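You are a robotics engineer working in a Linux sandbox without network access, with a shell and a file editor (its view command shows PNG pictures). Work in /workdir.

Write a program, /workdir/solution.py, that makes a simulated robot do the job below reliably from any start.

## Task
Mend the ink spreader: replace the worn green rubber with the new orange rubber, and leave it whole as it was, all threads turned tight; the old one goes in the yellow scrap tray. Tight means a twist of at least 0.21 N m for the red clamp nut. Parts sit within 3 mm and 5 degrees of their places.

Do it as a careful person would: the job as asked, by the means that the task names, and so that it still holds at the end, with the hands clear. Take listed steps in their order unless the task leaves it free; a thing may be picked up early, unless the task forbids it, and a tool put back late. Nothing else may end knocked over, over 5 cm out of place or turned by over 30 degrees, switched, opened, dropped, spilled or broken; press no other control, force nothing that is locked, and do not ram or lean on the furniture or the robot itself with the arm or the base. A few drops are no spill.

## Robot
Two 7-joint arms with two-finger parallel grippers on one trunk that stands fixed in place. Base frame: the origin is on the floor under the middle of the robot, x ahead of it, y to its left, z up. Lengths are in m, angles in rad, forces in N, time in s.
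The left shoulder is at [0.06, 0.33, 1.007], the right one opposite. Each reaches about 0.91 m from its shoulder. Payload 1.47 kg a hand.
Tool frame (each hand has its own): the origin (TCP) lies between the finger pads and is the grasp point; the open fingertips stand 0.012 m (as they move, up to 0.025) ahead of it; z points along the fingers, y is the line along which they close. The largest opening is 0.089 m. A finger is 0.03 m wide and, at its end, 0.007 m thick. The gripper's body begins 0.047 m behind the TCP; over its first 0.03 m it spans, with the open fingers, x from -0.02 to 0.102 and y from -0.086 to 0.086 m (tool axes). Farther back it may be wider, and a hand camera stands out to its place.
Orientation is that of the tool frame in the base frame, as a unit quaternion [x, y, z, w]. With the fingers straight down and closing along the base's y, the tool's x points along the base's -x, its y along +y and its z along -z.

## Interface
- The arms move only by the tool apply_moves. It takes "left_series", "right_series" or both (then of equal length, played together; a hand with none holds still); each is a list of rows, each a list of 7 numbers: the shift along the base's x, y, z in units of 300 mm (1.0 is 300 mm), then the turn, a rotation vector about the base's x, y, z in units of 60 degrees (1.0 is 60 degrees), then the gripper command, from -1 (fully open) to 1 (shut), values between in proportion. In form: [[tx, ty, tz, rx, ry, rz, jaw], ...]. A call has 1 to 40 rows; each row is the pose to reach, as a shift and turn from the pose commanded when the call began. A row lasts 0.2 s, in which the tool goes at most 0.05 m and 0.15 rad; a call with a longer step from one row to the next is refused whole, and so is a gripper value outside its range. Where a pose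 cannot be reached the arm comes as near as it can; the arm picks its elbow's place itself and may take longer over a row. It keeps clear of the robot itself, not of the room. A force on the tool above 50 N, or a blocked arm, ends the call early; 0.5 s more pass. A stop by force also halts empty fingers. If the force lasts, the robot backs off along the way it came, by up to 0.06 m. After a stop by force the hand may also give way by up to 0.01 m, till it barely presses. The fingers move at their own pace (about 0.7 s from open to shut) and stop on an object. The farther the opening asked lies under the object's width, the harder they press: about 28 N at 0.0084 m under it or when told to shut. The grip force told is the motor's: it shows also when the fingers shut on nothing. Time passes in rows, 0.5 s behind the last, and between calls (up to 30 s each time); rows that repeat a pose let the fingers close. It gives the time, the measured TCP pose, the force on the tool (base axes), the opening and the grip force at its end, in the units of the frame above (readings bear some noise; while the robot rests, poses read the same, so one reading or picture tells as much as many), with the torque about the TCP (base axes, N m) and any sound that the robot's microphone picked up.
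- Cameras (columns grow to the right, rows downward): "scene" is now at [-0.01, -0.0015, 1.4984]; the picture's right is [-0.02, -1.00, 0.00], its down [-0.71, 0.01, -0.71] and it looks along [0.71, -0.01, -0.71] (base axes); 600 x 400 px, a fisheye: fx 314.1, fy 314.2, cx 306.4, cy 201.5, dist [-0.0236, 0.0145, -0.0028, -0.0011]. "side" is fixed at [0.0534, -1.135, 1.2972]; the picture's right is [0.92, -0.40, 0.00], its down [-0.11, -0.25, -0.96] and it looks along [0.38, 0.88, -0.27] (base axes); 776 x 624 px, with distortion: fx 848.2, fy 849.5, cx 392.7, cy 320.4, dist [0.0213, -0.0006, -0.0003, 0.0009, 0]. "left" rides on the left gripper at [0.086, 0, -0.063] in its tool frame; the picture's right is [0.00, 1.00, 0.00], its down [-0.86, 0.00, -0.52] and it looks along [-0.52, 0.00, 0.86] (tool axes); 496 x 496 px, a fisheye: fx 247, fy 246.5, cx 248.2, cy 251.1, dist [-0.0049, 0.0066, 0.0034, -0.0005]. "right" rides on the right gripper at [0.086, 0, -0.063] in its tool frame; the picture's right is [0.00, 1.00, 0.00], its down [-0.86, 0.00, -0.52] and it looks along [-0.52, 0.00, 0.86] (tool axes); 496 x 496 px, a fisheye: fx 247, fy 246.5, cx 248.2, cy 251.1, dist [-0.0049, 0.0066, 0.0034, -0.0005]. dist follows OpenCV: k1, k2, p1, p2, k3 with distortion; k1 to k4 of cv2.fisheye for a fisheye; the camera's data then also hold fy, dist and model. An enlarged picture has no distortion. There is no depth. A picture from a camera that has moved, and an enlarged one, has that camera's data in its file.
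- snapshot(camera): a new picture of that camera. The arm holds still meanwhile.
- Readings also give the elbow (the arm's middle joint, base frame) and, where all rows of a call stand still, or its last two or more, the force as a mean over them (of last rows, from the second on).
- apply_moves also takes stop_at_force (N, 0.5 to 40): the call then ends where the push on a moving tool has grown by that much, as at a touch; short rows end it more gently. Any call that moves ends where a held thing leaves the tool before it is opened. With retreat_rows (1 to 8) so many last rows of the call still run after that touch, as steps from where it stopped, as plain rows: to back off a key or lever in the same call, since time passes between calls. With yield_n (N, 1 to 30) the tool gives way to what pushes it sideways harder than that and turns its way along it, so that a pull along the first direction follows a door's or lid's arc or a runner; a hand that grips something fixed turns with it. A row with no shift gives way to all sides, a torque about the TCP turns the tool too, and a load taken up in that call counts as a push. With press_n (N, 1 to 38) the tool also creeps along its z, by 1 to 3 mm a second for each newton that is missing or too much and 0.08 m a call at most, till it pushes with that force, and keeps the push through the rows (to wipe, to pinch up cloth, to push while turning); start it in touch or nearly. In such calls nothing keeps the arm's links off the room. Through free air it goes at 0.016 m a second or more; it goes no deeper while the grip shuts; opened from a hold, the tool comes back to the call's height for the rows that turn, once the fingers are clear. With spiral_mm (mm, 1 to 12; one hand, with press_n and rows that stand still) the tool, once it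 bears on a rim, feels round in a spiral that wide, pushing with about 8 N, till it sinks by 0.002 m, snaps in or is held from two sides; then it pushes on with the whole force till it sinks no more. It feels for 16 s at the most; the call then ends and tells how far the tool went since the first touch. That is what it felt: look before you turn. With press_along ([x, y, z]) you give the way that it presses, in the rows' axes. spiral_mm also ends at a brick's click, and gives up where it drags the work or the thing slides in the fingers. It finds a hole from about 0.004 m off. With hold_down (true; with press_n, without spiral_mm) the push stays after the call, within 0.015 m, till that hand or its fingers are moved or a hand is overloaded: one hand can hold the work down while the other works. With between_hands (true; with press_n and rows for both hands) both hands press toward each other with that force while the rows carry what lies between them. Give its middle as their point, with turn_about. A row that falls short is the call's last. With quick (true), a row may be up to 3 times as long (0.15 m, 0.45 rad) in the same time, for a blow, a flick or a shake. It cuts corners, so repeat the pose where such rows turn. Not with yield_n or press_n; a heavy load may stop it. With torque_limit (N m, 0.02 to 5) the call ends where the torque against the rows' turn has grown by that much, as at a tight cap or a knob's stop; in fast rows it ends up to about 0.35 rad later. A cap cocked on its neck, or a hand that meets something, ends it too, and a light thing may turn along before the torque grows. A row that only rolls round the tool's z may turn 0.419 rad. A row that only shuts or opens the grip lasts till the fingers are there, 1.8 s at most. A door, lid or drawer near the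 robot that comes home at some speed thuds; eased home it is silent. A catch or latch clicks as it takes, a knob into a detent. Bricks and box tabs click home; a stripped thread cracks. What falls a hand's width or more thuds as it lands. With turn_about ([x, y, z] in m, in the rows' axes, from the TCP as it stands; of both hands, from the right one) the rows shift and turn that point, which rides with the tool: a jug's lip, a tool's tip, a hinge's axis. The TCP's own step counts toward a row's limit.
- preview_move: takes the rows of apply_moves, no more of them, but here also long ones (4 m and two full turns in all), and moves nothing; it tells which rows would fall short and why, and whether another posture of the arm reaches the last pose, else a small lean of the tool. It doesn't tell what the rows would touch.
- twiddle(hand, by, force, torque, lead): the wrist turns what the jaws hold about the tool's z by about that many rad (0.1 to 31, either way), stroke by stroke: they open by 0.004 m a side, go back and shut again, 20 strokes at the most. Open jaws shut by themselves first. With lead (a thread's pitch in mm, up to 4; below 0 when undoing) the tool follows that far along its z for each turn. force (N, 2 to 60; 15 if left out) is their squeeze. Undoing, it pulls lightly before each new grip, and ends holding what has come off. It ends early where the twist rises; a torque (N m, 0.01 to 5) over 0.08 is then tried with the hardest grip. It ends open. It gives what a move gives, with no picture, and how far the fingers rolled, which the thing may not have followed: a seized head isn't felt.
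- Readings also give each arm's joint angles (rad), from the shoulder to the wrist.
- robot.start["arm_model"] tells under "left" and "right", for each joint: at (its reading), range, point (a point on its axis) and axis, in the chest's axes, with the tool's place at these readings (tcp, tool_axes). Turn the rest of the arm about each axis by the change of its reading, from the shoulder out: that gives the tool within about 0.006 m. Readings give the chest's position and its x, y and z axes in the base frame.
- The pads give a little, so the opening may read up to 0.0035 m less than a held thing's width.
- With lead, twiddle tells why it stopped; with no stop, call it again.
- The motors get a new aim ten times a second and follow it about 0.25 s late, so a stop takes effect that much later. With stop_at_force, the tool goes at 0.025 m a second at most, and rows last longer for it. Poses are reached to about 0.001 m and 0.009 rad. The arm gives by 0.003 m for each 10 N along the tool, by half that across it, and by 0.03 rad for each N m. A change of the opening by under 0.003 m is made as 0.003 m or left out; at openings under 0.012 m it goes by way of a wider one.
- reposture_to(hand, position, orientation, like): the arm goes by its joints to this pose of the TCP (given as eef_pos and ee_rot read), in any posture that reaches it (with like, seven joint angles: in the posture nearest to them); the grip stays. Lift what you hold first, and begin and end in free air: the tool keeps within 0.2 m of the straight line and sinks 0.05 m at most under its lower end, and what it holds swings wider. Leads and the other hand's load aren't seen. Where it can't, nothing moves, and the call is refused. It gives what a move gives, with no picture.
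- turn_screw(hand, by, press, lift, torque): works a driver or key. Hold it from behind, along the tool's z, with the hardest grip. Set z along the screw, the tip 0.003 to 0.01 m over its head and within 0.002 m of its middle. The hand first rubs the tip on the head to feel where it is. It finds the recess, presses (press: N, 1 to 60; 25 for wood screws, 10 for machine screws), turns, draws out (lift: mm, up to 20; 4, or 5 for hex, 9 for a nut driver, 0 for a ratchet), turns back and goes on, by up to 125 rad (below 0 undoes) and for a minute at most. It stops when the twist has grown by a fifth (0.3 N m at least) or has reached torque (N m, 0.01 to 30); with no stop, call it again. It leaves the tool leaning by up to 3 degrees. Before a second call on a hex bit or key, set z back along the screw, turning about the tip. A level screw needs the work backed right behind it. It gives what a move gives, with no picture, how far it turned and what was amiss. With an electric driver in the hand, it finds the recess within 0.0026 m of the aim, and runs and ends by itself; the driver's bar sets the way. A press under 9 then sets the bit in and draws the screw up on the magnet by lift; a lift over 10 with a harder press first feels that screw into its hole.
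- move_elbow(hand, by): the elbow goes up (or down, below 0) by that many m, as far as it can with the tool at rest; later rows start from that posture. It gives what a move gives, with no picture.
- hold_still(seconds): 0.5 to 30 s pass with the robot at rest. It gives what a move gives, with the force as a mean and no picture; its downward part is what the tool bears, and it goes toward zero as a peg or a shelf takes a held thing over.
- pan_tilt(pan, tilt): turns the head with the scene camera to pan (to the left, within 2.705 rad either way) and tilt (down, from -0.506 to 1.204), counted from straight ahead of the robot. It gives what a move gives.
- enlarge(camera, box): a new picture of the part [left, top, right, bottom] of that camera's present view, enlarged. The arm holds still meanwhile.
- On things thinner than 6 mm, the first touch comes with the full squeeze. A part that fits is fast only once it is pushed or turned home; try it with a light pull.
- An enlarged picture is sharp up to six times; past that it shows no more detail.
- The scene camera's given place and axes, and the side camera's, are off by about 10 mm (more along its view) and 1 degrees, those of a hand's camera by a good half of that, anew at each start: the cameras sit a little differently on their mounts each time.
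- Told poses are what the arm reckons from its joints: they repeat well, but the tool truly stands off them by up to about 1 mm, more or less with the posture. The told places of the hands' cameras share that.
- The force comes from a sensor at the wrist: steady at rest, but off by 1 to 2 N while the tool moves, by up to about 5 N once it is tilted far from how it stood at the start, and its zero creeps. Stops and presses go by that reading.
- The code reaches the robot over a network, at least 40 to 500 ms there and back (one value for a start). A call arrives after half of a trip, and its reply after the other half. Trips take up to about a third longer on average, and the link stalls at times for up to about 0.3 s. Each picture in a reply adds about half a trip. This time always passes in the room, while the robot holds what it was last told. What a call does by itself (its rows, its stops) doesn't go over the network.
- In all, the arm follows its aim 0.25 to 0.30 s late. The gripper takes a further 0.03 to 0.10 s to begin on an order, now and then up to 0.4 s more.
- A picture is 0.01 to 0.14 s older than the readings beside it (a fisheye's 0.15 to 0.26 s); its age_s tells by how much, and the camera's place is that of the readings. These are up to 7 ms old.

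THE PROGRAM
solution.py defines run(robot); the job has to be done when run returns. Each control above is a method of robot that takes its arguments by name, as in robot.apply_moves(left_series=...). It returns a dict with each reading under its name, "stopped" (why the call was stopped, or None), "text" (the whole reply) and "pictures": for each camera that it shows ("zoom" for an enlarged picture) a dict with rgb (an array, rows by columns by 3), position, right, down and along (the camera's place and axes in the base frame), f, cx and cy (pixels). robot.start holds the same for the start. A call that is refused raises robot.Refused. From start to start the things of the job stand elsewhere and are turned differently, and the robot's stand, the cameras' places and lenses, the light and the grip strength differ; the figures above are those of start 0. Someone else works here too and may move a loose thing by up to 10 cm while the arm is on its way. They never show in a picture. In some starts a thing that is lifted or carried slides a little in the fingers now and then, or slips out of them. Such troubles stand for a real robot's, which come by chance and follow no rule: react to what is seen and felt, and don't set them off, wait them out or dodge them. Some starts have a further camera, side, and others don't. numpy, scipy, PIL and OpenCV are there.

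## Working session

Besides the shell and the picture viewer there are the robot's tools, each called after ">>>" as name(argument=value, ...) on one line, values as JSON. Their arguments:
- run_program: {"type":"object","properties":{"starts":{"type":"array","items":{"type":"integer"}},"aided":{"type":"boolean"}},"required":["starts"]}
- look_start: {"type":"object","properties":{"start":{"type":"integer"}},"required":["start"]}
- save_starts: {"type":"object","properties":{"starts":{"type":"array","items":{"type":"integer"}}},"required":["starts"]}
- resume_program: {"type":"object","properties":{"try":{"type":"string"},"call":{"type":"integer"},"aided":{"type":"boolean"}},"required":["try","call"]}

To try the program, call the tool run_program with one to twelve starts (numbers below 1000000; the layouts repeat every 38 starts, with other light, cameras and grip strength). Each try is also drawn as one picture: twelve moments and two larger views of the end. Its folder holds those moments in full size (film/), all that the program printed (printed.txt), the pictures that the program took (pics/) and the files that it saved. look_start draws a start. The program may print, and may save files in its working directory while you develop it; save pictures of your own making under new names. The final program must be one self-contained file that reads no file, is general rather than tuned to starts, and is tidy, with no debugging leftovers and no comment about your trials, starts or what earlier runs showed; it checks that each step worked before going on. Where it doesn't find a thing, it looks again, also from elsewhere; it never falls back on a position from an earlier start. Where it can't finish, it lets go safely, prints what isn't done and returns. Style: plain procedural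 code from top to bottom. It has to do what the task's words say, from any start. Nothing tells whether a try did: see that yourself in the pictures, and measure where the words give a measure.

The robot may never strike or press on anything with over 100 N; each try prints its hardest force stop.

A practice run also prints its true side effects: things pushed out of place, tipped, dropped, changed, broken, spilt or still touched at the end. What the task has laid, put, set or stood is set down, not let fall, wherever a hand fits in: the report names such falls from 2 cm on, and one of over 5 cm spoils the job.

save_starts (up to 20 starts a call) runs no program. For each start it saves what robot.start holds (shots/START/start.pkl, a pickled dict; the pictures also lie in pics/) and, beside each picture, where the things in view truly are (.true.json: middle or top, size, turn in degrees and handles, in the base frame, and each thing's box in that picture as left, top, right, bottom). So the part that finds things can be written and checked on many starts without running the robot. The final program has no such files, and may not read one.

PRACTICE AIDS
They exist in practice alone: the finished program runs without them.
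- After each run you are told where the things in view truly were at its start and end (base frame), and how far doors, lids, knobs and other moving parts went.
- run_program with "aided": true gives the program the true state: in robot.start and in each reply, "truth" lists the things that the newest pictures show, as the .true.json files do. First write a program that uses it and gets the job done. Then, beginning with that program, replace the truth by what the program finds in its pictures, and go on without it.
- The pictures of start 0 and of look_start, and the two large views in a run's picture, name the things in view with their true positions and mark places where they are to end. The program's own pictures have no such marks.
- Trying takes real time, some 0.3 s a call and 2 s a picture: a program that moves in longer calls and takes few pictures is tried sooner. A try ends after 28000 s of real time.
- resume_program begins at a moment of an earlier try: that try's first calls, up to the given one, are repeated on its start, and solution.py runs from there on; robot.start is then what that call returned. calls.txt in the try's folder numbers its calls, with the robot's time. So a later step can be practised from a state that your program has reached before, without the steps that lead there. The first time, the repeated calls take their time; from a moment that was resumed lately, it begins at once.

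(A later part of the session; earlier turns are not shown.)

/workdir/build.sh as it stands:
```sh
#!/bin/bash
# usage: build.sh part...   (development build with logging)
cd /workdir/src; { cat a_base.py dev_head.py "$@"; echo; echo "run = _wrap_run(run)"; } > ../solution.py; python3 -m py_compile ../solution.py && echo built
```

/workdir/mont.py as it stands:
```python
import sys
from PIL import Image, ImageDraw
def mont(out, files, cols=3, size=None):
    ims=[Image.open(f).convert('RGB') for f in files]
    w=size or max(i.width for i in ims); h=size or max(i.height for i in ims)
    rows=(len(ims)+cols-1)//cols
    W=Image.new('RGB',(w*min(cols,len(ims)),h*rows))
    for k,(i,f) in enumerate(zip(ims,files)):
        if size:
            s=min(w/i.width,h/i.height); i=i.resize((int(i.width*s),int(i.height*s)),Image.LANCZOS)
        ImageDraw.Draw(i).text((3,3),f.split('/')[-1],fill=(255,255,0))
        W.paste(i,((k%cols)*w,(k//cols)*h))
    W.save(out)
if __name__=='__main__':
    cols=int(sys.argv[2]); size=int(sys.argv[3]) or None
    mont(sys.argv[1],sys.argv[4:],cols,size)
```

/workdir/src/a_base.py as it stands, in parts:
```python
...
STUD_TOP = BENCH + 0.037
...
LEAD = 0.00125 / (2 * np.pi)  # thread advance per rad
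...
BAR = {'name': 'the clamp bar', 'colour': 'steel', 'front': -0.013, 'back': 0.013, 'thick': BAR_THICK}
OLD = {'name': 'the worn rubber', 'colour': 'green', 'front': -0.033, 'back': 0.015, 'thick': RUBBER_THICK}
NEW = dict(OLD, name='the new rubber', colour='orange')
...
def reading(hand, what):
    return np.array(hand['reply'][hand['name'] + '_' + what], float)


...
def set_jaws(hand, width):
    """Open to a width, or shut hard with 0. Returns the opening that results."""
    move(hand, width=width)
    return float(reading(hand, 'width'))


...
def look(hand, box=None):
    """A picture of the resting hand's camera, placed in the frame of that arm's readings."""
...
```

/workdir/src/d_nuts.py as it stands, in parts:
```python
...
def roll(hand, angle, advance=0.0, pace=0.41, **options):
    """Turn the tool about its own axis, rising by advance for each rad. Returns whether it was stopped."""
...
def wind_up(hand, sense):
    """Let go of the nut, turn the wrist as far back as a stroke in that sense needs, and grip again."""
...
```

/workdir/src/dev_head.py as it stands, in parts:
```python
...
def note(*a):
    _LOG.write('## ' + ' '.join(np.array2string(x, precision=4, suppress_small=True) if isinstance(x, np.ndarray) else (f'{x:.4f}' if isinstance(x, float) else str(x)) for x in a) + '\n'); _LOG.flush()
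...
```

```bash
cd /workdir; for s in 0 5 13 30; do echo == $s; grep '##' runs/010_start$s/log.txt | grep -v -e calib -e rise | cut -c1-170 | grep -v Traceback; done; for s in 0 5 13 30; do ls runs/010_start$s/pics/*.png | tail -4; done
```

```text
== 0
## nut [ 0.     -0.0002  0.0005]
## pull -0.2000
## parked -0.0001
## nut [ 0.0028  0.0019 -0.0017]
## pull 0.4000
## parked -0.0002
## see the clamp bar 0.8494 [ 0.5874 -0.0219  0.3553  0.8747  0.0019] [1.     0.6667 1.     0.9722 0.625  0.6667]
## grip [ 2.3025  0.1459 -2.025   1.5231 -5.2166] [0.7639 0.6944    nan 0.9444    nan 0.7917]
## weight 1.3000
## weight 0.9000
## grip [-0.2667  0.1326 -2.9422 -0.2111 -2.4651] [0.7361 0.7639    nan 0.9167    nan 0.9583]
## grip [-0.5111 -0.1804  1.0226 -0.2464 -1.541 ] [0.75   0.7639    nan 0.9444    nan 0.9583]
## set down -0.0008
## tray [ 0.552 -0.298 -0.   ]
## see the worn rubber 0.7400 [ 0.5874 -0.0223  0.3516  0.867   0.0014] [0.9028 1.     1.     1.     0.1667 0.75  ]
## grip [ 1.1512  0.0514 -2.7271  0.3009 -2.4995] [0.5417 0.7083    nan 0.7222    nan 0.6667]
## weight 0.9000
## weight 1.2000
## grip [-0.6588  0.1962 -0.9124 -0.7309  3.9097] [0.5694 0.7639    nan 0.7778    nan 1.    ]
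## grip [ -0.2205  -0.5743   4.1766  -3.4639 -35.6885] [0.5694 0.7083    nan 1.        nan 0.9583]
## set down 0.0027
## see the new rubber 0.8864 [0.5505 0.2893 0.099  0.8749 0.0005] [0.9861 0.9861 0.8889 1.     0.75   1.    ]
## grip [ 0.823  -0.2802  1.7754  0.0883 -1.1951] [0.75   0.6667 0.9167    nan 0.9583    nan]
## weight 1.3000
## weight 1.1000
## grip [ 1.042  -0.1418  0.9768  0.0947 -0.1585] [0.7639 0.6389 0.8889    nan 1.        nan]
## SAVED s1 188
## stud [-4.7 -1.6  0. ] 0.5090
## stud [1.6 0.5 0. ] 0.8150
## studs apart 0.1440
## grip [ 0.7889 -0.4196  2.0584  0.3462  1.4688] [0.75   0.6944 0.8056    nan 0.9583    nan]
## over studs [ 0.5873 -0.0228  0.3417  0.8985 -0.0052] [ 0.5871 -0.0228  0.3402]
## push -0.2000
## push -0.2000
## push 0.0000
## seated 0.0004 1.2000
## grip [-0.9189  0.331  -0.6999  1.0827  4.3454] [0.75   0.7083 0.9722    nan 0.4167    nan]
## see the clamp bar 0.8698 [ 0.6464 -0.0059  0.2845  0.8793  0.0014] [0.9722 1.     1.     1.     0.5833 0.9583]
## grip [-0.0613 -0.6645  1.0287  0.2746  1.6735] [0.7361 0.6667 1.        nan 1.        nan]
## weight 1.2000
## weight 1.1000
## grip [-0.1351 -0.5956  1.0263  0.5424 -0.3025] [0.75   0.6806 0.8889    nan 0.875     nan]
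## SAVED s2 223
## stud [-0.4  0.3  0. ] 0.7701
## stud [ 0.1 -0.1  0. ] 0.8599
## studs apart 0.1445
## grip [-0.3767 -0.4767 -0.5387  0.8774  1.5864] [0.75   0.6667 0.9444    nan 0.9583    nan]
## over studs [ 0.5866 -0.0227  0.3356  0.8971 -0.0011] [ 0.587  -0.0227  0.3426]
## push 0.0000
## push 0.1000
## push 0.1000
## seated -0.0004 1.5000
## grip [ -2.6719   0.6143   6.0958   5.2164 -25.8735] [0.7083 0.4444 1.        nan 0.2917    nan]
## nut [-0.0002 -0.0018  0.0014]
## SAVED s3 258
## stud [0.1 0.1 0. ] 0.5934
## real 562.4500
== 5
## nut [-0.0003  0.0001 -0.    ]
## pull 0.1000
## parked -0.0000
## nut [ 0.0025 -0.0001 -0.0009]
## pull 0.2000
## parked 0.0008
## see the clamp bar 0.8344 [ 0.5195 -0.0581 -0.2226  0.8749  0.0007] [1.     0.8333 1.     1.     0.6667 0.5417]
## grip [-0.083   0.4397 -2.4309  0.4043  2.8293] [0.7222 0.7222    nan 1.        nan 0.5   ]
## weight 1.2000
## weight 1.2000
## grip [ 1.7339  0.2253 -2.9867  0.5976 -5.6256] [0.7083 0.75      nan 0.9167    nan 0.7917]
## grip [ 1.045   0.2091 -3.7247  0.5513 -1.0675] [0.6944 0.7222    nan 1.        nan 1.    ]
## set down -0.0004
## tray [ 0.558  -0.348   0.0873]
## see the worn rubber 0.7083 [ 0.5197 -0.0575 -0.2232  0.8668  0.0002] [0.9167 0.9028 1.     1.     0.625  0.9583]
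## grip [ 1.3233  0.7912 -0.7798  0.8012 -5.0664] [0.5972 0.6944    nan 0.9444    nan 0.5417]
## weight 1.1000
## weight 1.2000
## grip [ 0.6801  0.5483  0.0827  0.4968 -4.1066] [0.5278 0.6944    nan 1.        nan 0.875 ]
## grip [-0.2413  0.6191  0.2665 -0.3426 -2.2033] [0.4722 0.7361    nan 0.9722    nan 0.9167]
## set down 0.0000
## see the new rubber 0.9128 [ 0.5607  0.229  -0.0011  0.8748  0.0018] [1. 1. 1. 1. 1. 1.]
## grip [-0.7003 -0.1891  1.0174  0.1983  2.3206] [0.7083 0.625  1.        nan 1.        nan]
## weight 0.8000
## weight 0.9000
## grip [-0.4314  0.0483  2.6791  0.663  -0.1062] [0.7083 0.6389 1.        nan 1.        nan]
## SAVED s1 189
## stud [-1.6  0.8  0. ] 0.6794
## stud [ 1.6 -0.5  0. ] 0.7646
## studs apart 0.1445
## grip [-0.8138  0.4778  0.7758  0.17    0.1621] [0.6806 0.6806 1.        nan 1.        nan]
## over studs [ 0.5183 -0.057  -0.2116  0.8987 -0.0042] [ 0.5184 -0.0569 -0.2177]
## push 0.1000
## push 0.2000
## push 0.1000
## seated 0.0165 0.3000
## grip [-1.061  -0.4937 -0.1215  0.9812 -3.6187] [0.7083 0.6667 0.8889    nan 0.625     nan]
## see the clamp bar 0.8967 [ 0.5761 -0.0702 -0.2372  0.8795 -0.0001] [1.     1.     1.     1.     0.9583 1.    ]
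## grip [-0.2733 -0.5438 -8.3026  0.2862  3.1386] [0.7222 0.6806 1.        nan 1.        nan]
## weight 1.3000
## weight 1.5000
## grip [ -1.0588  -0.6873 -11.0118   0.3732   4.4722] [0.7083 0.6806 1.        nan 0.875     nan]
## SAVED s2 225
## stud [-0.8  0.5  0. ] 0.7586
## stud [-0.3 -0.2  0. ] 0.8031
## studs apart 0.1446
## grip [ -0.7415  -0.7759 -10.9713   0.206    2.639 ] [0.6389 0.7083 0.9722    nan 0.7917    nan]
## over studs [ 0.5174 -0.0566 -0.2126  0.8969 -0.0001] [ 0.5178 -0.0567 -0.2133]
## push -0.2000
## push -0.3000
## push -0.3000
## seated -0.0005 4.5000
## grip [-2.7968  0.0599  0.6905  3.0612 -4.446 ] [0.6667 0.5139 1.        nan 0.7917    nan]
## nut [-0.0002 -0.0003  0.0009]
## SAVED s3 260
## stud [ 0.  -0.4  0. ] 0.8385
## nut in hand [  1.3212   0.5198 -14.8198]
## nut on -0.0044 0.5000
## F -0.2000
## F -0.1000
## F 0.2000
## F 0.3000
## F 0.2000
## SAVED s4 297
## real 717.3814
== 13
## nut [-0.0007 -0.0001  0.0002]
## pull 0.4000
## parked 0.0004
## nut [ 0.0018 -0.0008  0.0001]
## pull 0.4000
## parked -0.0005
## see the clamp bar 0.8258 [ 0.4762  0.0523  0.0139  0.875  -0.0002] [1.     0.6667 1.     1.     0.625  0.5   ]
## grip [ 1.683   0.6608 -0.5028  2.7782 16.3674] [0.7778 0.5556    nan 1.        nan 0.3333]
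## weight 1.5000
## weight 1.4000
## grip [ 1.8841  0.4345  2.4688  0.5263 -6.0157] [0.7917 0.7639    nan 1.        nan 0.9583]
## grip [  1.1752   0.4019   3.7691  -2.9204 -38.7156] [0.8056 0.7639    nan 1.        nan 1.    ]
## set down 0.0012
## tray [ 0.544  -0.246  -0.1309]
## see the worn rubber 0.7565 [0.476  0.052  0.0161 0.8667 0.0001] [0.9167 1.     1.     0.8056 0.2917 0.9583]
## grip [ 1.7301  0.0945 -1.8572  0.5034 -7.218 ] [0.625  0.6944    nan 1.        nan 0.9167]
## weight 0.9000
## weight 1.1000
## grip [-0.2307  0.5672 -3.1918 -0.7456 -4.1233] [0.6111 0.75      nan 0.9722    nan 0.9167]
## grip [-0.2094  0.5177 -2.5701 -1.2    -7.7018] [0.625  0.6806    nan 0.9722    nan 0.75  ]
## set down -0.0001
## see the new rubber 0.8920 [ 0.5518  0.3253 -0.0442  0.875   0.0028] [1.     1.     0.8889 1.     0.875  0.9167]
## grip [-0.9194 -0.6663 -4.4598 -0.589   3.0404] [0.7778 0.7361 1.        nan 1.        nan]
## weight 1.1000
## weight 0.9000
## grip [-0.4652 -0.6536 -4.4733 -0.5549  3.4399] [0.7778 0.7361 1.        nan 1.        nan]
## SAVED s1 189
## stud [-2.   0.4  0. ] 0.6776
## stud [-0.4  0.   0. ] 0.6395
## studs apart 0.1444
## grip [-0.5982 -0.7786 -5.0472 -0.3652  3.0333] [0.7778 0.7083 1.        nan 1.        nan]
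## over studs [0.4748 0.0551 0.0031 0.8975 0.0029] [0.4752 0.0549 0.0042]
## push 0.0000
## push 0.1000
## push 0.1000
## seated -0.0000 1.4000
## grip [-1.8828 -0.025  -1.0274  0.4805  4.7996] [0.7778 0.7361 0.7778    nan 0.875     nan]
## see the clamp bar 0.8664 [ 0.5355  0.0571 -0.0158  0.8799  0.    ] [1.     0.9861 1.     1.     0.875  1.    ]
## grip [ -0.3986  -0.7257 -11.1513  -0.1022  -0.8969] [0.7778 0.7639 1.        nan 1.        nan]
## weight 1.2000
## weight 1.1000
## grip [ -0.5595  -0.9904 -11.9271   0.0003  -0.4371] [0.7222 0.6944 1.        nan 0.875     nan]
## SAVED s2 226
## stud [-0.1  0.2  0. ] 0.8051
## stud [-0.2 -0.1  0. ] 0.8104
## studs apart 0.1443
## grip [ -0.762   -0.6072 -13.2946   0.4248   1.7261] [0.7778 0.6806 1.        nan 0.7917    nan]
## over studs [ 0.4745  0.0543 -0.0022  0.8967  0.    ] [0.4751 0.055  0.0035]
## push -0.2000
## push 0.2000
## push -0.2000
## seated 0.0004 1.4000
## grip [ -1.594    0.8735   4.8194   3.7309 -25.637 ] [0.7639 0.5139 1.        nan 0.4167    nan]
## nut [-0.0003 -0.0001  0.0008]
## SAVED s3 261
## stud [-0.3 -0.7  0. ] 0.6900
## real 606.9728
== 30
## nut [ 0.0001 -0.0001  0.0007]
## pull 0.2000
## parked -0.0000
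## nut [ 0.0022 -0.0002  0.0004]
## pull 0.1000
## parked 0.0002
## see the clamp bar 0.8214 [ 0.4962 -0.0198  0.1718  0.8755  0.0001] [1.     0.7222 1.     1.     0.5833 0.4583]
## grip [ 2.3013  0.0691 -1.6057  0.849  -3.5838] [0.7778 0.5972    nan 1.        nan 0.5417]
## weight 1.3000
## weight 1.4000
## grip [ 0.4969  0.1448 -1.4737 -0.5897  0.2818] [0.7778 0.7222    nan 1.        nan 0.875 ]
## grip [ 0.1342 -0.1851 -0.7966 -1.2907 -1.6148] [0.7917 0.7361    nan 1.        nan 0.875 ]
## set down 0.0008
## tray [ 0.57  -0.294 -0.   ]
## see the worn rubber 0.7552 [ 0.4959 -0.0196  0.1694  0.8669 -0.0001] [0.875  0.9722 1.     0.75   0.2917 0.7083]
## grip [  1.9377  -0.0927  -3.6461   1.3034 -11.0414] [0.6111 0.625     nan 0.6389    nan 0.7917]
## weight 1.3000
## weight 1.3000
## grip [-0.3592 -0.524  -4.1319 -0.6579  0.6125] [0.5417 0.6667    nan 0.6944    nan 1.    ]
## grip [-0.1311 -0.4358 -3.362  -0.981  -6.3486] [0.5694 0.6944    nan 0.75      nan 1.    ]
## set down 0.0000
## see the new rubber 0.7751 [0.5463 0.2852 0.0989 0.875  0.0009] [1.     1.     1.     1.     1.     0.9583]
## grip [-0.7754 -0.0371  4.9019  0.6587 -1.4736] [0.75   0.6389 1.        nan 1.        nan]
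## weight 1.4000
## weight 1.3000
## grip [-0.0236 -0.0014  7.7165  0.9245 -0.8376] [0.75   0.6944 1.        nan 1.        nan]
## SAVED s1 191
## stud [-2.2  0.2  0. ] 0.6430
## stud [0.8 0.3 0. ] 0.6754
## studs apart 0.1444
## grip [ 0.0197  0.1537  6.2559  0.3674 -0.6892] [0.75   0.7222 1.        nan 1.        nan]
## over studs [ 0.4956 -0.0191  0.169   0.8985 -0.0062] [ 0.495  -0.0189  0.1669]
## push -0.3000
## push 0.1000
## push 0.1000
## seated 0.0002 1.0000
## grip [-1.3075 -0.1911  0.5749  1.3718  0.054 ] [0.75   0.7361 1.        nan 0.5       nan]
## see the clamp bar 0.8591 [ 0.5533 -0.0091  0.1493  0.8796  0.0001] [1.    1.    1.    1.    0.875 1.   ]
## grip [ 0.1062 -0.0431  6.3801  0.1396  0.2265] [0.7639 0.7222 0.9444    nan 1.        nan]
## weight 1.3000
## weight 1.3000
## grip [-0.4652 -0.0974  5.56    0.5391 -0.1157] [0.75   0.7361 0.6667    nan 0.8333    nan]
## SAVED s2 228
## stud [-0.2  0.3  0. ] 0.7528
## stud [-0.2 -0.2  0. ] 0.7555
## studs apart 0.1445
## grip [-0.2242 -0.4472  5.4411  0.4311 -1.2307] [0.7639 0.6944 1.        nan 0.7917    nan]
## over studs [ 0.4949 -0.0188  0.1675  0.8973 -0.0012] [ 0.4948 -0.0188  0.1663]
## push 0.0000
## push -0.1000
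## push -0.1000
## seated -0.0006 1.3000
## grip [-1.28    0.5668  3.3941  1.3123  1.2631] [0.75   0.6389 1.        nan 0.4583    nan]
## nut [ 0.0005 -0.0011  0.0013]
## SAVED s3 263
## stud [0.1 0.5 0. ] 0.5653
## real 629.6440
runs/010_start0/pics/287_left.png
runs/010_start0/pics/289_left.png
runs/010_start0/pics/298_left.png
runs/010_start0/pics/299_zoom.png
runs/010_start5/pics/304_left.png
runs/010_start5/pics/305_zoom.png
runs/010_start5/pics/313_left.png
runs/010_start5/pics/341_left.png
runs/010_start13/pics/290_left.png
runs/010_start13/pics/292_left.png
runs/010_start13/pics/302_left.png
runs/010_start13/pics/303_zoom.png
runs/010_start30/pics/293_left.png
runs/010_start30/pics/295_left.png
runs/010_start30/pics/304_left.png
runs/010_start30/pics/305_zoom.png
```

```bash
cd /workdir; sed -n '/SAVED s3/,$p' runs/010_start5/log.txt | cut -c1-200; python3 mont.py viz/m1.png 4 496 $(ls runs/010_start0/pics/*.png | tail -2) $(ls runs/010_start13/pics/*.png | tail -2) $(ls runs/010_start5/pics/*.png | tail -4)
```

```text
## SAVED s3 260
261 apply travel<set_nut_on l t=426.1 p=[0.54, 0.0471, 0.9231] yaw=77.4 pit=0.1 F=[-0.2, -0.2, -0.2] T=[0.05, -0.04, -0.01] w=0.0303 g=27.7 q7=-1.306
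262 snaps look<look<set_nut_on pic49
      truth: nut [0.54, 0.048, 0.901] 95/1
263 enlar look<look<see_stud pic50
## stud [ 0.  -0.4  0. ] 0.8385
## nut in hand [  1.3212   0.5198 -14.8198]
264 apply travel<set_nut_on l t=428.5 p=[0.5312, 0.0122, 0.9232] yaw=77.4 pit=0.1 F=[-0.2, -0.3, -0.1] T=[0.05, -0.04, -0.02] w=0.0303 g=28.2 q7=-1.241
265 apply settle<set_nut_on l t=429.9 p=[0.5312, 0.0126, 0.9171] yaw=77.4 pit=0.1 F=[0.0, 0.0, 0.1] T=[0.01, -0.02, -0.01] w=0.0303 g=28.3 q7=-1.243
266 apply settle<set_nut_on l t=431.1 p=[0.5313, 0.0126, 0.9172] yaw=77.4 pit=0.1 F=[0.2, -0.2, -0.2] T=[0.03, 0.02, -0.01] w=0.0303 g=27.3 q7=-1.243
267 apply settle<set_nut_on l t=432.3 p=[0.5324, 0.0122, 0.9167] yaw=77.9 pit=0.1 F=[0.0, -0.1, 0.0] T=[0.02, -0.01, -0.01] w=0.0303 g=28.3 q7=-1.234
268 apply settle<set_nut_on l t=433.6 p=[0.5314, 0.0126, 0.9168] yaw=77.9 pit=0.1 F=[-0.1, -0.4, -0.2] T=[0.06, -0.03, -0.01] w=0.0303 g=28.0 q7=-1.234
269 apply set_nut_on l t=435.6 p=[0.5315, 0.0133, 0.9104] yaw=77.9 pit=0.2 F=[0.4, -1.1, 0.7] T=[0.09, 0.03, -0.02] w=0.0303 g=27.7 q7=-1.237 !! stopped in row 6 (left hand): the force on the tool cha
270 hold_ rest_force<set_nut_on<_run_module_as_main l t=436.9 p=[0.5315, 0.0133, 0.9104] yaw=77.9 pit=0.2 F=[0.1, -0.8, 0.5] T=[0.09, 0.03, -0.03] w=0.0303 g=28.5 q7=-1.237
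## nut on -0.0044 0.5000
271 snaps look<look<_run_module_as_main pic51
      truth: holder [0.553, -0.064, 0.869] -102/0; new [0.509, -0.054, 0.862] -102/0; bar [0.518, -0.057, 0.871] -101/0; nut [0.532, 0.014, 0.889] 97/0
272 apply set_jaws<wind_up l t=438.6 p=[0.5315, 0.0134, 0.9103] yaw=77.9 pit=0.2 F=[0.0, -0.5, 0.3] T=[0.08, -0.02, -0.01] w=0.0425 g=0.0 q7=-1.237
273 apply roll<wind_up l t=441.4 p=[0.5318, 0.0131, 0.91] yaw=-50.9 pit=-0.1 F=[0.1, -0.4, -0.1] T=[0.08, -0.01, -0.01] w=0.0425 g=0.0 q7=2.597
274 apply set_jaws<wind_up l t=443.1 p=[0.5318, 0.013, 0.9101] yaw=-50.9 pit=-0.2 F=[-0.1, -0.2, 0.1] T=[0.06, -0.04, -0.02] w=0.0311 g=28.6 q7=2.599
275 apply roll<_run_module_as_main l t=446.8 p=[0.5313, 0.0124, 0.9088] yaw=-11.9 pit=0.0 F=[1.4, -0.9, 0.0] T=[0.08, 0.04, -0.02] w=0.0311 g=27.8 q7=-2.721
276 hold_ rest_force<_run_module_as_main l t=448.1 p=[0.5312, 0.0124, 0.9088] yaw=-11.8 pit=0.0 F=[1.0, -0.9, -0.2] T=[0.06, 0.02, -0.04] w=0.0311 g=28.1 q7=-2.719
## F -0.2000
277 apply set_jaws<wind_up l t=449.3 p=[0.5312, 0.0125, 0.9088] yaw=-11.8 pit=0.0 F=[0.3, -0.4, -0.1] T=[0.07, 0.04, -0.01] w=0.0422 g=0.1 q7=-2.719
278 apply roll<wind_up l t=452.9 p=[0.5321, 0.0132, 0.909] yaw=-55.4 pit=0.1 F=[0.0, -0.1, 0.0] T=[0.02, -0.02, -0.02] w=0.0422 g=0.0 q7=2.534
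279 apply set_jaws<wind_up l t=454.1 p=[0.5317, 0.0129, 0.909] yaw=-55.5 pit=0.1 F=[-1.3, -0.6, 0.5] T=[0.04, -0.03, 0.0] w=0.0311 g=27.7 q7=2.531
280 apply roll<_run_module_as_main l t=457.8 p=[0.5323, 0.0128, 0.9078] yaw=-16.6 pit=0.1 F=[-0.1, -0.1, -0.1] T=[0.05, -0.06, 0.01] w=0.0311 g=27.8 q7=-2.812
281 hold_ rest_force<_run_module_as_main l t=459.1 p=[0.5323, 0.0128, 0.9078] yaw=-16.6 pit=0.1 F=[-0.1, -0.4, -0.1] T=[0.09, -0.03, -0.04] w=0.0311 g=27.5 q7=-2.81
## F -0.1000
282 apply set_jaws<wind_up l t=460.3 p=[0.5323, 0.0128, 0.9078] yaw=-16.6 pit=0.1 F=[-0.1, -0.4, 0.2] T=[0.07, -0.03, -0.01] w=0.0425 g=0.1 q7=-2.81
283 apply roll<wind_up l t=463.9 p=[0.5319, 0.013, 0.9084] yaw=-54.8 pit=-0.2 F=[0.0, -0.4, 0.0] T=[0.08, -0.02, -0.02] w=0.0425 g=0.1 q7=2.536
284 apply set_jaws<wind_up l t=465.5 p=[0.5315, 0.013, 0.9081] yaw=-55.1 pit=0.0 F=[0.1, -0.2, 0.5] T=[0.1, -0.06, -0.02] w=0.0314 g=28.4 q7=2.532
285 apply roll<_run_module_as_main l t=469.3 p=[0.5315, 0.0129, 0.9071] yaw=-15.9 pit=0.0 F=[0.1, 0.1, 0.2] T=[0.02, -0.01, 0.02] w=0.0314 g=27.9 q7=-2.786
286 hold_ rest_force<_run_module_as_main l t=470.5 p=[0.5315, 0.0129, 0.9071] yaw=-15.9 pit=0.0 F=[-0.1, -0.2, 0.2] T=[0.05, -0.03, -0.02] w=0.0314 g=27.7 q7=-2.786
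## F 0.2000
287 apply set_jaws<wind_up l t=471.8 p=[0.5315, 0.0129, 0.9071] yaw=-15.9 pit=0.0 F=[0.0, -0.3, 0.0] T=[0.05, -0.02, -0.01] w=0.0414 g=0.1 q7=-2.786
288 apply roll<wind_up l t=475.4 p=[0.532, 0.0126, 0.9072] yaw=-55.8 pit=-0.1 F=[0.2, -0.5, 0.1] T=[0.07, 0.0, -0.02] w=0.0414 g=0.0 q7=2.529
289 apply set_jaws<wind_up l t=476.6 p=[0.532, 0.0128, 0.9071] yaw=-56.1 pit=0.1 F=[0.1, -0.8, 0.4] T=[0.12, 0.02, 0.0] w=0.0318 g=28.5 q7=2.525
290 apply roll<_run_module_as_main l t=480.2 p=[0.5321, 0.0126, 0.9061] yaw=-16.9 pit=0.0 F=[0.4, -0.1, 0.3] T=[0.05, 0.0, -0.01] w=0.0318 g=27.4 q7=-2.806
291 hold_ rest_force<_run_module_as_main l t=481.5 p=[0.5321, 0.0126, 0.9061] yaw=-16.8 pit=0.0 F=[0.3, 0.0, 0.3] T=[0.0, 0.01, -0.04] w=0.0318 g=28.1 q7=-2.805
## F 0.3000
292 apply set_jaws<wind_up l t=482.8 p=[0.5321, 0.0126, 0.9061] yaw=-16.8 pit=0.0 F=[0.2, -0.2, 0.3] T=[0.04, 0.02, -0.01] w=0.0422 g=0.2 q7=-2.805
293 apply roll<wind_up l t=486.4 p=[0.5317, 0.0127, 0.906] yaw=-55.2 pit=0.1 F=[0.3, -0.1, 0.1] T=[0.01, 0.03, -0.02] w=0.0422 g=0.0 q7=2.534
294 apply set_jaws<wind_up l t=487.6 p=[0.5316, 0.0125, 0.906] yaw=-55.5 pit=0.1 F=[0.3, 0.0, 0.4] T=[0.03, -0.03, -0.01] w=0.0314 g=27.9 q7=2.532
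295 apply roll<_run_module_as_main l t=491.2 p=[0.5314, 0.0125, 0.9049] yaw=-16.4 pit=0.0 F=[-0.1, -0.3, 0.1] T=[0.07, -0.03, -0.04] w=0.0314 g=27.9 q7=-2.793
296 hold_ rest_force<_run_module_as_main l t=492.5 p=[0.5314, 0.0125, 0.9049] yaw=-16.3 pit=0.0 F=[-0.2, -0.3, 0.2] T=[0.07, -0.02, -0.04] w=0.0314 g=28.3 q7=-2.791
## F 0.2000
297 snaps look<look<_run_module_as_main pic52
      truth: holder [0.553, -0.065, 0.868] -102/0; new [0.509, -0.055, 0.862] -102/0; bar [0.517, -0.057, 0.871] -102/0; nut [0.532, 0.013, 0.883] -68/0
## SAVED s4 297
## real 717.3814
```

View /workdir/viz/m1.png

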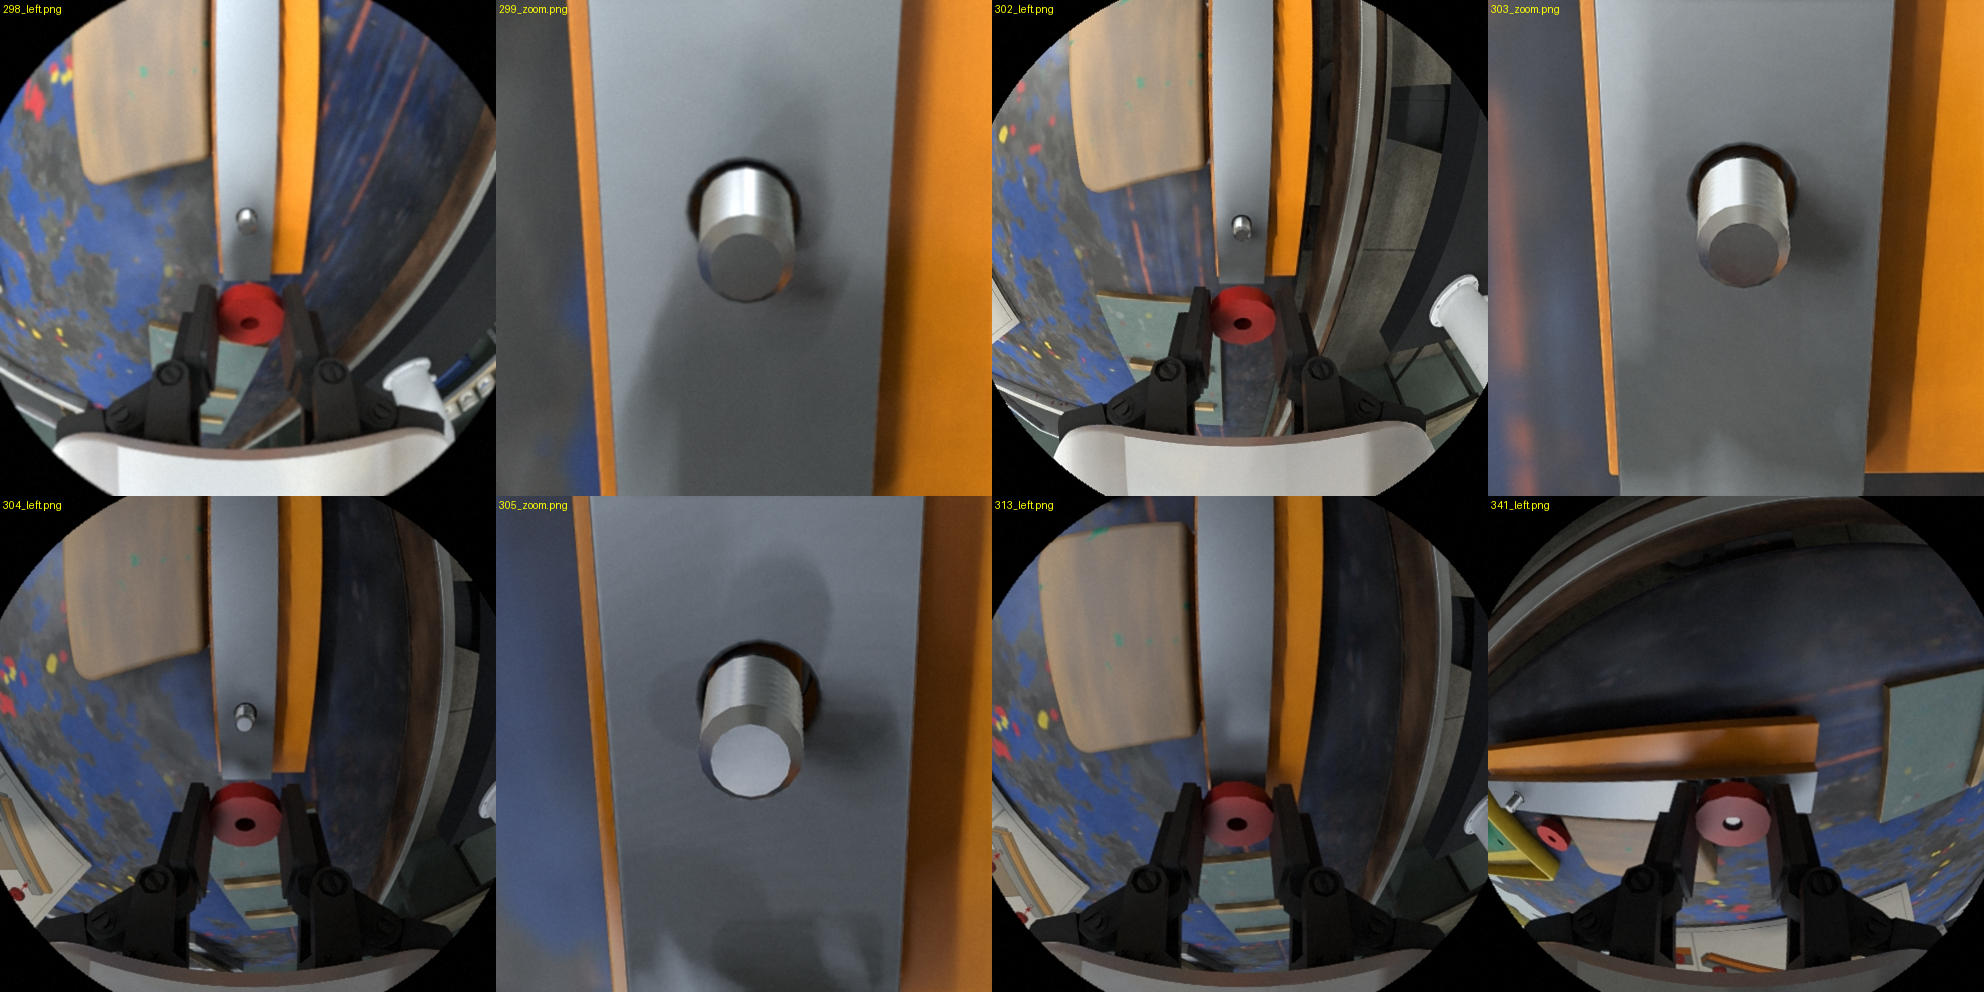

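```bash
cd /workdir; sed -n '/SAVED s1/,/SAVED s2/p' runs/010_start5/log.txt | cut -c1-230 | head -50; sed -n '/SAVED s1/,/SAVED s2/p' runs/010_start0/log.txt | cut -c1-200 | sed -n 10,26p
```

```text
## SAVED s1 189
190 apply carry_strip<locate_studs<lay_on_studs l t=340.9 p=[0.5832, -0.0033, 0.9195] yaw=75.6 pit=0.5 F=[-0.2, -0.2, -1.1] T=[0.11, -0.07, -0.01] w=0.0462 g=27.3 q7=-1.316
191 snaps look<look<locate_studs pic32
      truth: new [0.567, -0.069, 0.9] -104/0
192 enlar look<look<see_stud pic33
## stud [-1.6  0.8  0. ] 0.6794
193 apply carry_strip<locate_studs<lay_on_studs l t=343.4 p=[0.5707, -0.052, 0.9197] yaw=75.6 pit=0.5 F=[-0.1, -0.2, -1.0] T=[0.11, -0.04, -0.01] w=0.0462 g=27.5 q7=-1.232
194 snaps look<look<locate_studs pic34
      truth: new [0.555, -0.118, 0.9] -104/0
195 enlar look<look<see_stud pic35
## stud [ 1.6 -0.5  0. ] 0.7646
## studs apart 0.1445
196 apply carry_strip<lay_on_studs l t=346.2 p=[0.5238, 0.0114, 0.9197] yaw=76.6 pit=0.4 F=[0.0, -0.3, -1.0] T=[0.12, -0.03, -0.01] w=0.0462 g=27.5 q7=-1.246
197 snaps look<look<grip_shift pic36
      truth: new [0.509, -0.055, 0.899] -103/0
## grip [-0.8138  0.4778  0.7758  0.17    0.1621] [0.6806 0.6806 1.        nan 1.        nan]
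198 apply settle<lay_on_studs l t=348.1 p=[0.5234, 0.0112, 0.9138] yaw=76.6 pit=0.3 F=[0.0, -0.6, -0.8] T=[0.16, -0.03, -0.01] w=0.0462 g=27.5 q7=-1.248
199 apply settle<lay_on_studs l t=349.3 p=[0.5235, 0.0115, 0.9134] yaw=77.1 pit=0.8 F=[-0.5, -0.4, -1.0] T=[0.14, -0.1, -0.01] w=0.0462 g=27.4 q7=-1.244
200 apply settle<lay_on_studs l t=350.5 p=[0.5243, 0.0111, 0.9137] yaw=77.1 pit=0.8 F=[-0.1, -0.3, -0.9] T=[0.12, -0.05, -0.01] w=0.0462 g=27.1 q7=-1.244
201 apply settle<lay_on_studs l t=351.9 p=[0.5234, 0.0117, 0.9142] yaw=77.5 pit=0.6 F=[-0.1, -0.1, -1.2] T=[0.1, -0.04, 0.0] w=0.0462 g=27.4 q7=-1.236
202 hold_ rest_force<lay_on_studs<_run_module_as_main l t=353.1 p=[0.5234, 0.0115, 0.9143] yaw=77.6 pit=0.6 F=[0.0, -0.3, -1.1] T=[0.12, -0.03, -0.01] w=0.0462 g=27.7 q7=-1.234
## over studs [ 0.5183 -0.057  -0.2116  0.8987 -0.0042] [ 0.5184 -0.0569 -0.2177]
203 apply lay_on_studs l t=354.4 p=[0.5233, 0.0115, 0.9126] yaw=77.6 pit=0.6 F=[0.0, -0.4, -1.0] T=[0.14, -0.04, -0.01] w=0.0462 g=27.0 q7=-1.248
204 hold_ rest_force<lay_on_studs<_run_module_as_main l t=355.6 p=[0.5233, 0.0116, 0.9124] yaw=77.6 pit=0.6 F=[0.1, -0.8, -1.0] T=[0.2, -0.03, -0.02] w=0.0462 g=27.1 q7=-1.248
## push 0.1000
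205 apply lay_on_studs l t=356.9 p=[0.5236, 0.0116, 0.9101] yaw=77.6 pit=0.6 F=[0.6, -0.7, -0.6] T=[0.16, -0.05, -0.01] w=0.0462 g=27.4 q7=-1.25
206 hold_ rest_force<lay_on_studs<_run_module_as_main l t=358.1 p=[0.5236, 0.0116, 0.9101] yaw=77.6 pit=0.6 F=[1.0, -0.5, -0.9] T=[0.11, -0.05, -0.01] w=0.0462 g=27.2 q7=-1.25
## push 0.2000
207 apply lay_on_studs l t=359.4 p=[0.5239, 0.0114, 0.908] yaw=77.6 pit=0.6 F=[0.0, -0.3, -1.1] T=[0.13, -0.04, -0.02] w=0.0462 g=27.6 q7=-1.25
208 hold_ rest_force<lay_on_studs<_run_module_as_main l t=360.7 p=[0.5239, 0.0115, 0.9078] yaw=77.6 pit=0.6 F=[0.0, -0.4, -1.0] T=[0.13, -0.05, -0.01] w=0.0462 g=27.2 q7=-1.25
## push 0.1000
209 apply lay_on_studs l t=362.5 p=[0.5234, 0.0115, 0.8993] yaw=77.5 pit=0.4 F=[0.2, -0.3, -0.8] T=[0.11, 0.0, -0.02] w=0.0462 g=27.5 q7=-1.25 !! stopped in row 5 (left hand): the force on the tool changed by as much as was asked;
210 hold_ rest_force<lay_on_studs<_run_module_as_main l t=363.8 p=[0.5238, 0.0117, 0.8996] yaw=77.6 pit=0.6 F=[0.1, -0.3, -0.8] T=[0.12, -0.01, -0.01] w=0.0462 g=27.6 q7=-1.251
## seated 0.0165 0.3000
211 snaps look<look<grip_shift pic37
      truth: holder [0.554, -0.065, 0.868] -102/0; new [0.51, -0.055, 0.88] -102/1; bar [0.576, -0.07, 0.876] -103/0
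## grip [-1.061  -0.4937 -0.1215  0.9812 -3.6187] [0.7083 0.6667 0.8889    nan 0.625     nan]
212 apply set_jaws<release<lay_on_studs l t=365.5 p=[0.524, 0.0117, 0.8996] yaw=77.6 pit=0.6 F=[0.2, -0.3, 0.0] T=[0.04, 0.02, -0.02] w=0.0622 g=0.0 q7=-1.251
213 apply release<lay_on_studs l t=366.7 p=[0.5232, 0.0117, 0.9444] yaw=77.6 pit=0.6 F=[0.1, -0.3, -0.7] T=[0.05, 0.0, -0.01] w=0.0622 g=0.1 q7=-1.239
214 apply travel<locate_strip l t=368.4 p=[0.5863, -0.0327, 0.9851] yaw=75.8 pit=0.1 F=[-0.2, -0.5, -0.1] T=[0.07, -0.05, -0.01] w=0.0648 g=0.1 q7=-1.264
215 snaps look<look<locate_strip pic38
      truth: new [0.51, -0.054, 0.862] -102/0
## see the clamp bar 0.8967 [ 0.5761 -0.0702 -0.2372  0.8795 -0.0001] [1.     1.     1.     1.     0.9583 1.    ]
216 apply travel<take_strip l t=370.6 p=[0.5913, -0.0044, 0.933] yaw=75.8 pit=0.1 F=[-0.1, -0.4, 0.0] T=[0.06, -0.04, -0.01] w=0.04 g=0.1 q7=-1.311
217 hold_ rest_force<take_strip<_run_module_as_main l t=371.9 p=[0.5914, -0.0044, 0.9331] yaw=75.8 pit=0.1 F=[0.0, -0.3, 0.1] T=[0.04, -0.03, -0.01] w=0.04 g=0.0 q7=-1.311
218 apply take_strip l t=374.3 p=[0.592, -0.0047, 0.8985] yaw=75.8 pit=0.1 F=[-0.1, -0.5, 0.4] T=[0.07, -0.04, -0.01] w=0.04 g=0.1 q7=-1.312
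219 apply set_jaws<take_strip l t=375.5 p=[0.5918, -0.0047, 0.8982] yaw=75.8 pit=0.1 F=[-0.3, -0.3, 0.2] T=[0.01, -0.08, 0.01] w=0.0259 g=27.7 q7=-1.311
220 snaps look<look<grip_shift pic39
      truth: bar [0.576, -0.07, 0.876] -104/0
## grip [-0.2733 -0.5438 -8.3026  0.2862  3.1386] [0.7222 0.6806 1.        nan 1.        nan]
194 enlar look<look<see_stud pic34
## stud [1.6 0.5 0. ] 0.8150
## studs apart 0.1440
195 apply carry_strip<lay_on_studs l t=296.2 p=[0.555, 0.0389, 0.9201] yaw=109.4 pit=0.4 F=[0.5, 0.2, -1.0] T=[0.04, 0.11, 0.01] w=0.0463 g=27.5 q7=-1.033
196 snaps look<look<grip_shift pic35
      truth: new [0.578, -0.025, 0.9] -70/0
## grip [ 0.7889 -0.4196  2.0584  0.3462  1.4688] [0.75   0.6944 0.8056    nan 0.9583    nan]
197 apply settle<lay_on_studs l t=297.6 p=[0.5553, 0.0389, 0.9148] yaw=109.4 pit=0.4 F=[0.5, 0.0, -1.0] T=[0.06, 0.1, 0.01] w=0.0463 g=27.5 q7=-1.037
198 apply settle<lay_on_studs l t=298.6 p=[0.5561, 0.0388, 0.9142] yaw=109.4 pit=0.4 F=[0.6, 0.0, -0.9] T=[0.07, 0.12, 0.01] w=0.0463 g=27.2 q7=-1.038
199 hold_ rest_force<lay_on_studs<_run_module_as_main l t=299.6 p=[0.5562, 0.0389, 0.9143] yaw=109.4 pit=0.4 F=[0.6, 0.0, -0.8] T=[0.07, 0.12, 0.01] w=0.0463 g=27.2 q7=-1.037
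## over studs [ 0.5873 -0.0228  0.3417  0.8985 -0.0052] [ 0.5871 -0.0228  0.3402]
200 apply lay_on_studs l t=300.6 p=[0.5564, 0.0389, 0.9124] yaw=109.4 pit=0.4 F=[0.5, 0.0, -0.9] T=[0.06, 0.1, 0.01] w=0.0463 g=28.0 q7=-1.038
201 hold_ rest_force<lay_on_studs<_run_module_as_main l t=301.7 p=[0.5564, 0.0388, 0.9125] yaw=109.4 pit=0.4 F=[0.5, 0.1, -1.0] T=[0.05, 0.11, 0.01] w=0.0463 g=27.6 q7=-1.038
## push -0.2000
202 apply lay_on_studs l t=302.7 p=[0.5563, 0.0391, 0.9103] yaw=109.4 pit=0.4 F=[0.4, 0.1, -1.1] T=[0.05, 0.1, 0.01] w=0.0463 g=27.5 q7=-1.04
203 hold_ rest_force<lay_on_studs<_run_module_as_main l t=303.8 p=[0.5563, 0.0391, 0.9099] yaw=109.4 pit=0.4 F=[0.4, 0.3, -1.0] T=[0.03, 0.09, 0.01] w=0.0463 g=27.7 q7=-1.04
## push -0.2000
```

```bash
cd /workdir; cat > mkstate.py <<'EOF'
import sys, base64
b=base64.b64encode(open(sys.argv[1],'rb').read()).decode()
open('src/state.py','w').write(f'''
import base64 as _b64
def restore(robot):
    things = _pickle.loads(_b64.b64decode("{b}"))
    for h in things:
        if isinstance(h, dict) and 'shoulder' in h:
            h['robot'] = robot
            if h['load'] and 'strip' in h['load']: h['load']['strip'] = [s for s in (BAR, OLD, NEW) if s['name'] == h['load']['name']][0]
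    return things
''')
EOF
python3 mkstate.py runs/010_start5/s4.pkl
cat > src/x3.py <<'EOF'

GRIP, CARRY, STROKE, NUT_GRIP, NUT_PARK = 0.068, STUD_TOP + 0.008, 5.6, 0.003, (0.085, 0.06)
def twist(hand):
    hand['reply'] = hand['robot'].hold_still(seconds=1.0)
    return reading(hand, 'torque')[2]
def run(robot):
    L, R, sp, bar, p1, p2 = restore(robot)
    wind_up(L, -1); roll(L, -STROKE, LEAD); note('T', twist(L))
    wind_up(L, -1); t0 = twist(L); look(L); n = 0
    for k in range(27):
        roll(L, -0.2, LEAD); t = twist(L) - t0; note('T', k, t, reading(L, 'wrist_force'), reading(L, 'width'))
        if t > 0.08:
            look(L); n += 1
        if t > 0.33 or n > 8: break
    look(L)
    set_jaws(L, 0.042); note('T open', twist(L) - t0); look(L)
EOF
./build.sh a_edges.py b_prep.py c_strips.py d_nuts.py state.py x3.py; tail -3 runs/010_start5/calls.txt
```

```text
built
295 491.2 s apply_moves
296 492.5 s hold_still
297 492.8 s snapshot
```

>>> resume_program(try="010_start5", call=297, aided=true)

```text
start 5: the program ran to its end; ended at 593 s after 69 calls; force stops 0; side effects: none; picture: runs/011_start5/film.png
truly, at the start (base frame, m): spreader holder middle [0.554, -0.065, 0.868], turned -103.0 degrees; new orange rubber middle [0.552, 0.229, 0.87], turned -90.0 degrees; clamp bar middle [0.519, -0.057, 0.871], turned -103.0 degrees; red clamp nut middle [0.536, 0.013, 0.881], turned -103.0 degrees; red clamp nut middle [0.502, -0.127, 0.881], turned -103.0 degrees; worn green rubber middle [0.51, -0.055, 0.862], turned -103.0 degrees; scrap top [0.557, -0.347, 0.854], turned -85.0 degrees; rubber stock board middle [0.552, 0.229, 0.858], turned -90.0 degrees; yellow scrap tray middle [0.557, -0.347, 0.862], turned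 -85.0 degrees
truly, at the end (base frame, m): spreader holder middle [0.52, -0.066, 0.868], turned -126.0 degrees; new orange rubber middle [0.484, -0.039, 0.862], turned -126.0 degrees; clamp bar middle [0.49, -0.044, 0.871], turned -126.0 degrees; red clamp nut middle [0.533, 0.014, 0.881], turned 33.0 degrees; red clamp nut middle [0.556, -0.154, 0.856], turned -122.0 degrees; worn green rubber middle [0.558, -0.348, 0.858], turned -85.0 degrees; scrap top [0.558, -0.347, 0.854], turned -85.0 degrees; yellow scrap tray middle [0.558, -0.347, 0.862], turned -85.0 degrees; rubber stock board middle [0.552, 0.229, 0.858], turned -90.0 degrees; spreader leaflet middle [0.859, -0.043, 0.983], turned -87.0 degrees; first near wing screw middle [0.388, -0.696, 0.875], turned to 0.0 degrees (shut 0.0, open 180.0); first near register stop middle [0.393, -0.696, 0.843], slid to 0.0 (shut -0.04, open 0.04); front panel of the first station middle [0.627, -0.682, 0.85], its own corners [[0.588, -0.524, 0.85], [0.584, -0.825, 0.85], [0.69, -0.849, 0.85], [0.702, -0.53, 0.85]], 100% lying open
truly, parts that move: first near wing screw turns from 0 (shut) to 180 (open) degrees: 0 at the start, 0 to 0 on the way, 0 at the end; first near register stop slides from -40 (shut) to 40 (open) mm: 0 at the start, 0 to 0 on the way, 0 at the end
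```

```bash
cd /workdir; grep -e '## T' -e truth runs/011_start5/log.txt | cut -c1-200; cat runs/011_start5/printed.txt | tail; sed -n '/undo_nut/p' runs/010_start5/log.txt | head -5 | cut -c1-200
```

```text
## T -0.0400
      truth: holder [0.553, -0.065, 0.868] -102/0; new [0.509, -0.055, 0.862] -102/0; bar [0.517, -0.057, 0.871] -102/0; nut [0.532, 0.013, 0.882] -29/0; nut [0.556, -0.154, 0.856] -122/0; old [0.558,
## T 0 -0.0300 [-0.3 -0.8  0.2] 0.0303
## T 1 0.0100 [-0.3 -0.4  0.1] 0.0303
## T 2 -0.0200 [-0.3 -0.1  0. ] 0.0303
## T 3 -0.0200 [ 0.1 -0.3  0. ] 0.0303
## T 4 -0.0200 [-0.1 -0.6  0.2] 0.0303
## T 5 -0.0100 [-0.1 -0.3  0.2] 0.0303
## T 6 -0.0200 [ 0.  -0.4 -0.1] 0.0303
## T 7 -0.0400 [ 0.1 -0.4  0.1] 0.03
## T 8 -0.0300 [ 0.  -0.4  0.1] 0.03
## T 9 0.0000 [-0.1 -0.5  0.1] 0.03
## T 10 0.0000 [ 0.3 -0.2  0.3] 0.03
## T 11 0.0000 [ 0.3 -0.4  0.1] 0.03
## T 12 -0.0300 [ 0.1 -0.4  0.1] 0.03
## T 13 -0.0200 [ 0.2 -0.2  0.2] 0.03
## T 14 -0.0300 [-0.2 -0.2  0. ] 0.03
## T 15 -0.0100 [-0.3 -0.2  0.1] 0.03
## T 16 -0.0200 [ 0.  -0.2 -0.3] 0.03
## T 17 -0.0300 [ 0.3 -0.2  0.2] 0.03
## T 18 -0.0100 [-0.2 -0.3 -0.1] 0.03
## T 19 0.0300 [ 0.  -0.3  0.5] 0.03
## T 20 0.0500 [0.1 0.  0.3] 0.03
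## T 21 -0.0200 [-0.3 -0.2  0.2] 0.03
## T 22 0.0600 [ 0.3 -0.2  0.1] 0.03
## T 23 0.1200 [ 1.5  0.5 -0.2] 0.03
      truth: holder [0.52, -0.066, 0.869] -126/0; new [0.484, -0.038, 0.863] -126/0; bar [0.49, -0.044, 0.871] -126/0; nut [0.533, 0.014, 0.882] 55/0
## T 24 0.2200 [2.3 0.5 0.3] 0.03
      truth: new [0.484, -0.039, 0.863] -127/0; bar [0.49, -0.044, 0.872] -126/0; nut [0.533, 0.013, 0.882] 43/0
## T 25 0.3500 [ 2.7 -0.1 -0.1] 0.03
      truth: holder [0.52, -0.066, 0.869] -127/0; nut [0.533, 0.013, 0.882] 33/0
## T open 0.0000
      truth: holder [0.52, -0.066, 0.868] -126/0; new [0.484, -0.039, 0.862] -126/0; nut [0.533, 0.014, 0.881] 33/0
53 apply set_jaws<wind_up<undo_nut l t=76.0 p=[0.5358, 0.0132, 0.9025] yaw=76.4 pit=0.1 F=[-0.1, 0.1, 0.1] T=[-0.03, -0.02, -0.01] w=0.0422 g=0.0 q7=-1.265
54 apply roll<wind_up<undo_nut l t=77.6 p=[0.5359, 0.0134, 0.9023] yaw=-11.7 pit=-0.1 F=[-0.2, -0.2, 0.2] T=[0.03, -0.03, -0.01] w=0.0422 g=0.0 q7=-2.735
55 apply set_jaws<wind_up<undo_nut l t=78.8 p=[0.5359, 0.0131, 0.9023] yaw=-11.5 pit=-0.1 F=[-0.2, -1.0, 0.3] T=[0.03, -0.05, -0.03] w=0.0318 g=27.6 q7=-2.731
56 apply roll<undo_nut l t=82.5 p=[0.5359, 0.0133, 0.9037] yaw=-50.8 pit=-0.1 F=[0.0, 0.1, -0.1] T=[0.01, 0.0, -0.04] w=0.0318 g=27.8 q7=2.569
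57 apply set_jaws<wind_up<undo_nut l t=83.7 p=[0.5359, 0.0133, 0.9036] yaw=-50.8 pit=-0.1 F=[-0.2, 0.2, 0.0] T=[-0.03, -0.03, -0.01] w=0.0422 g=0.1 q7=2.569
```

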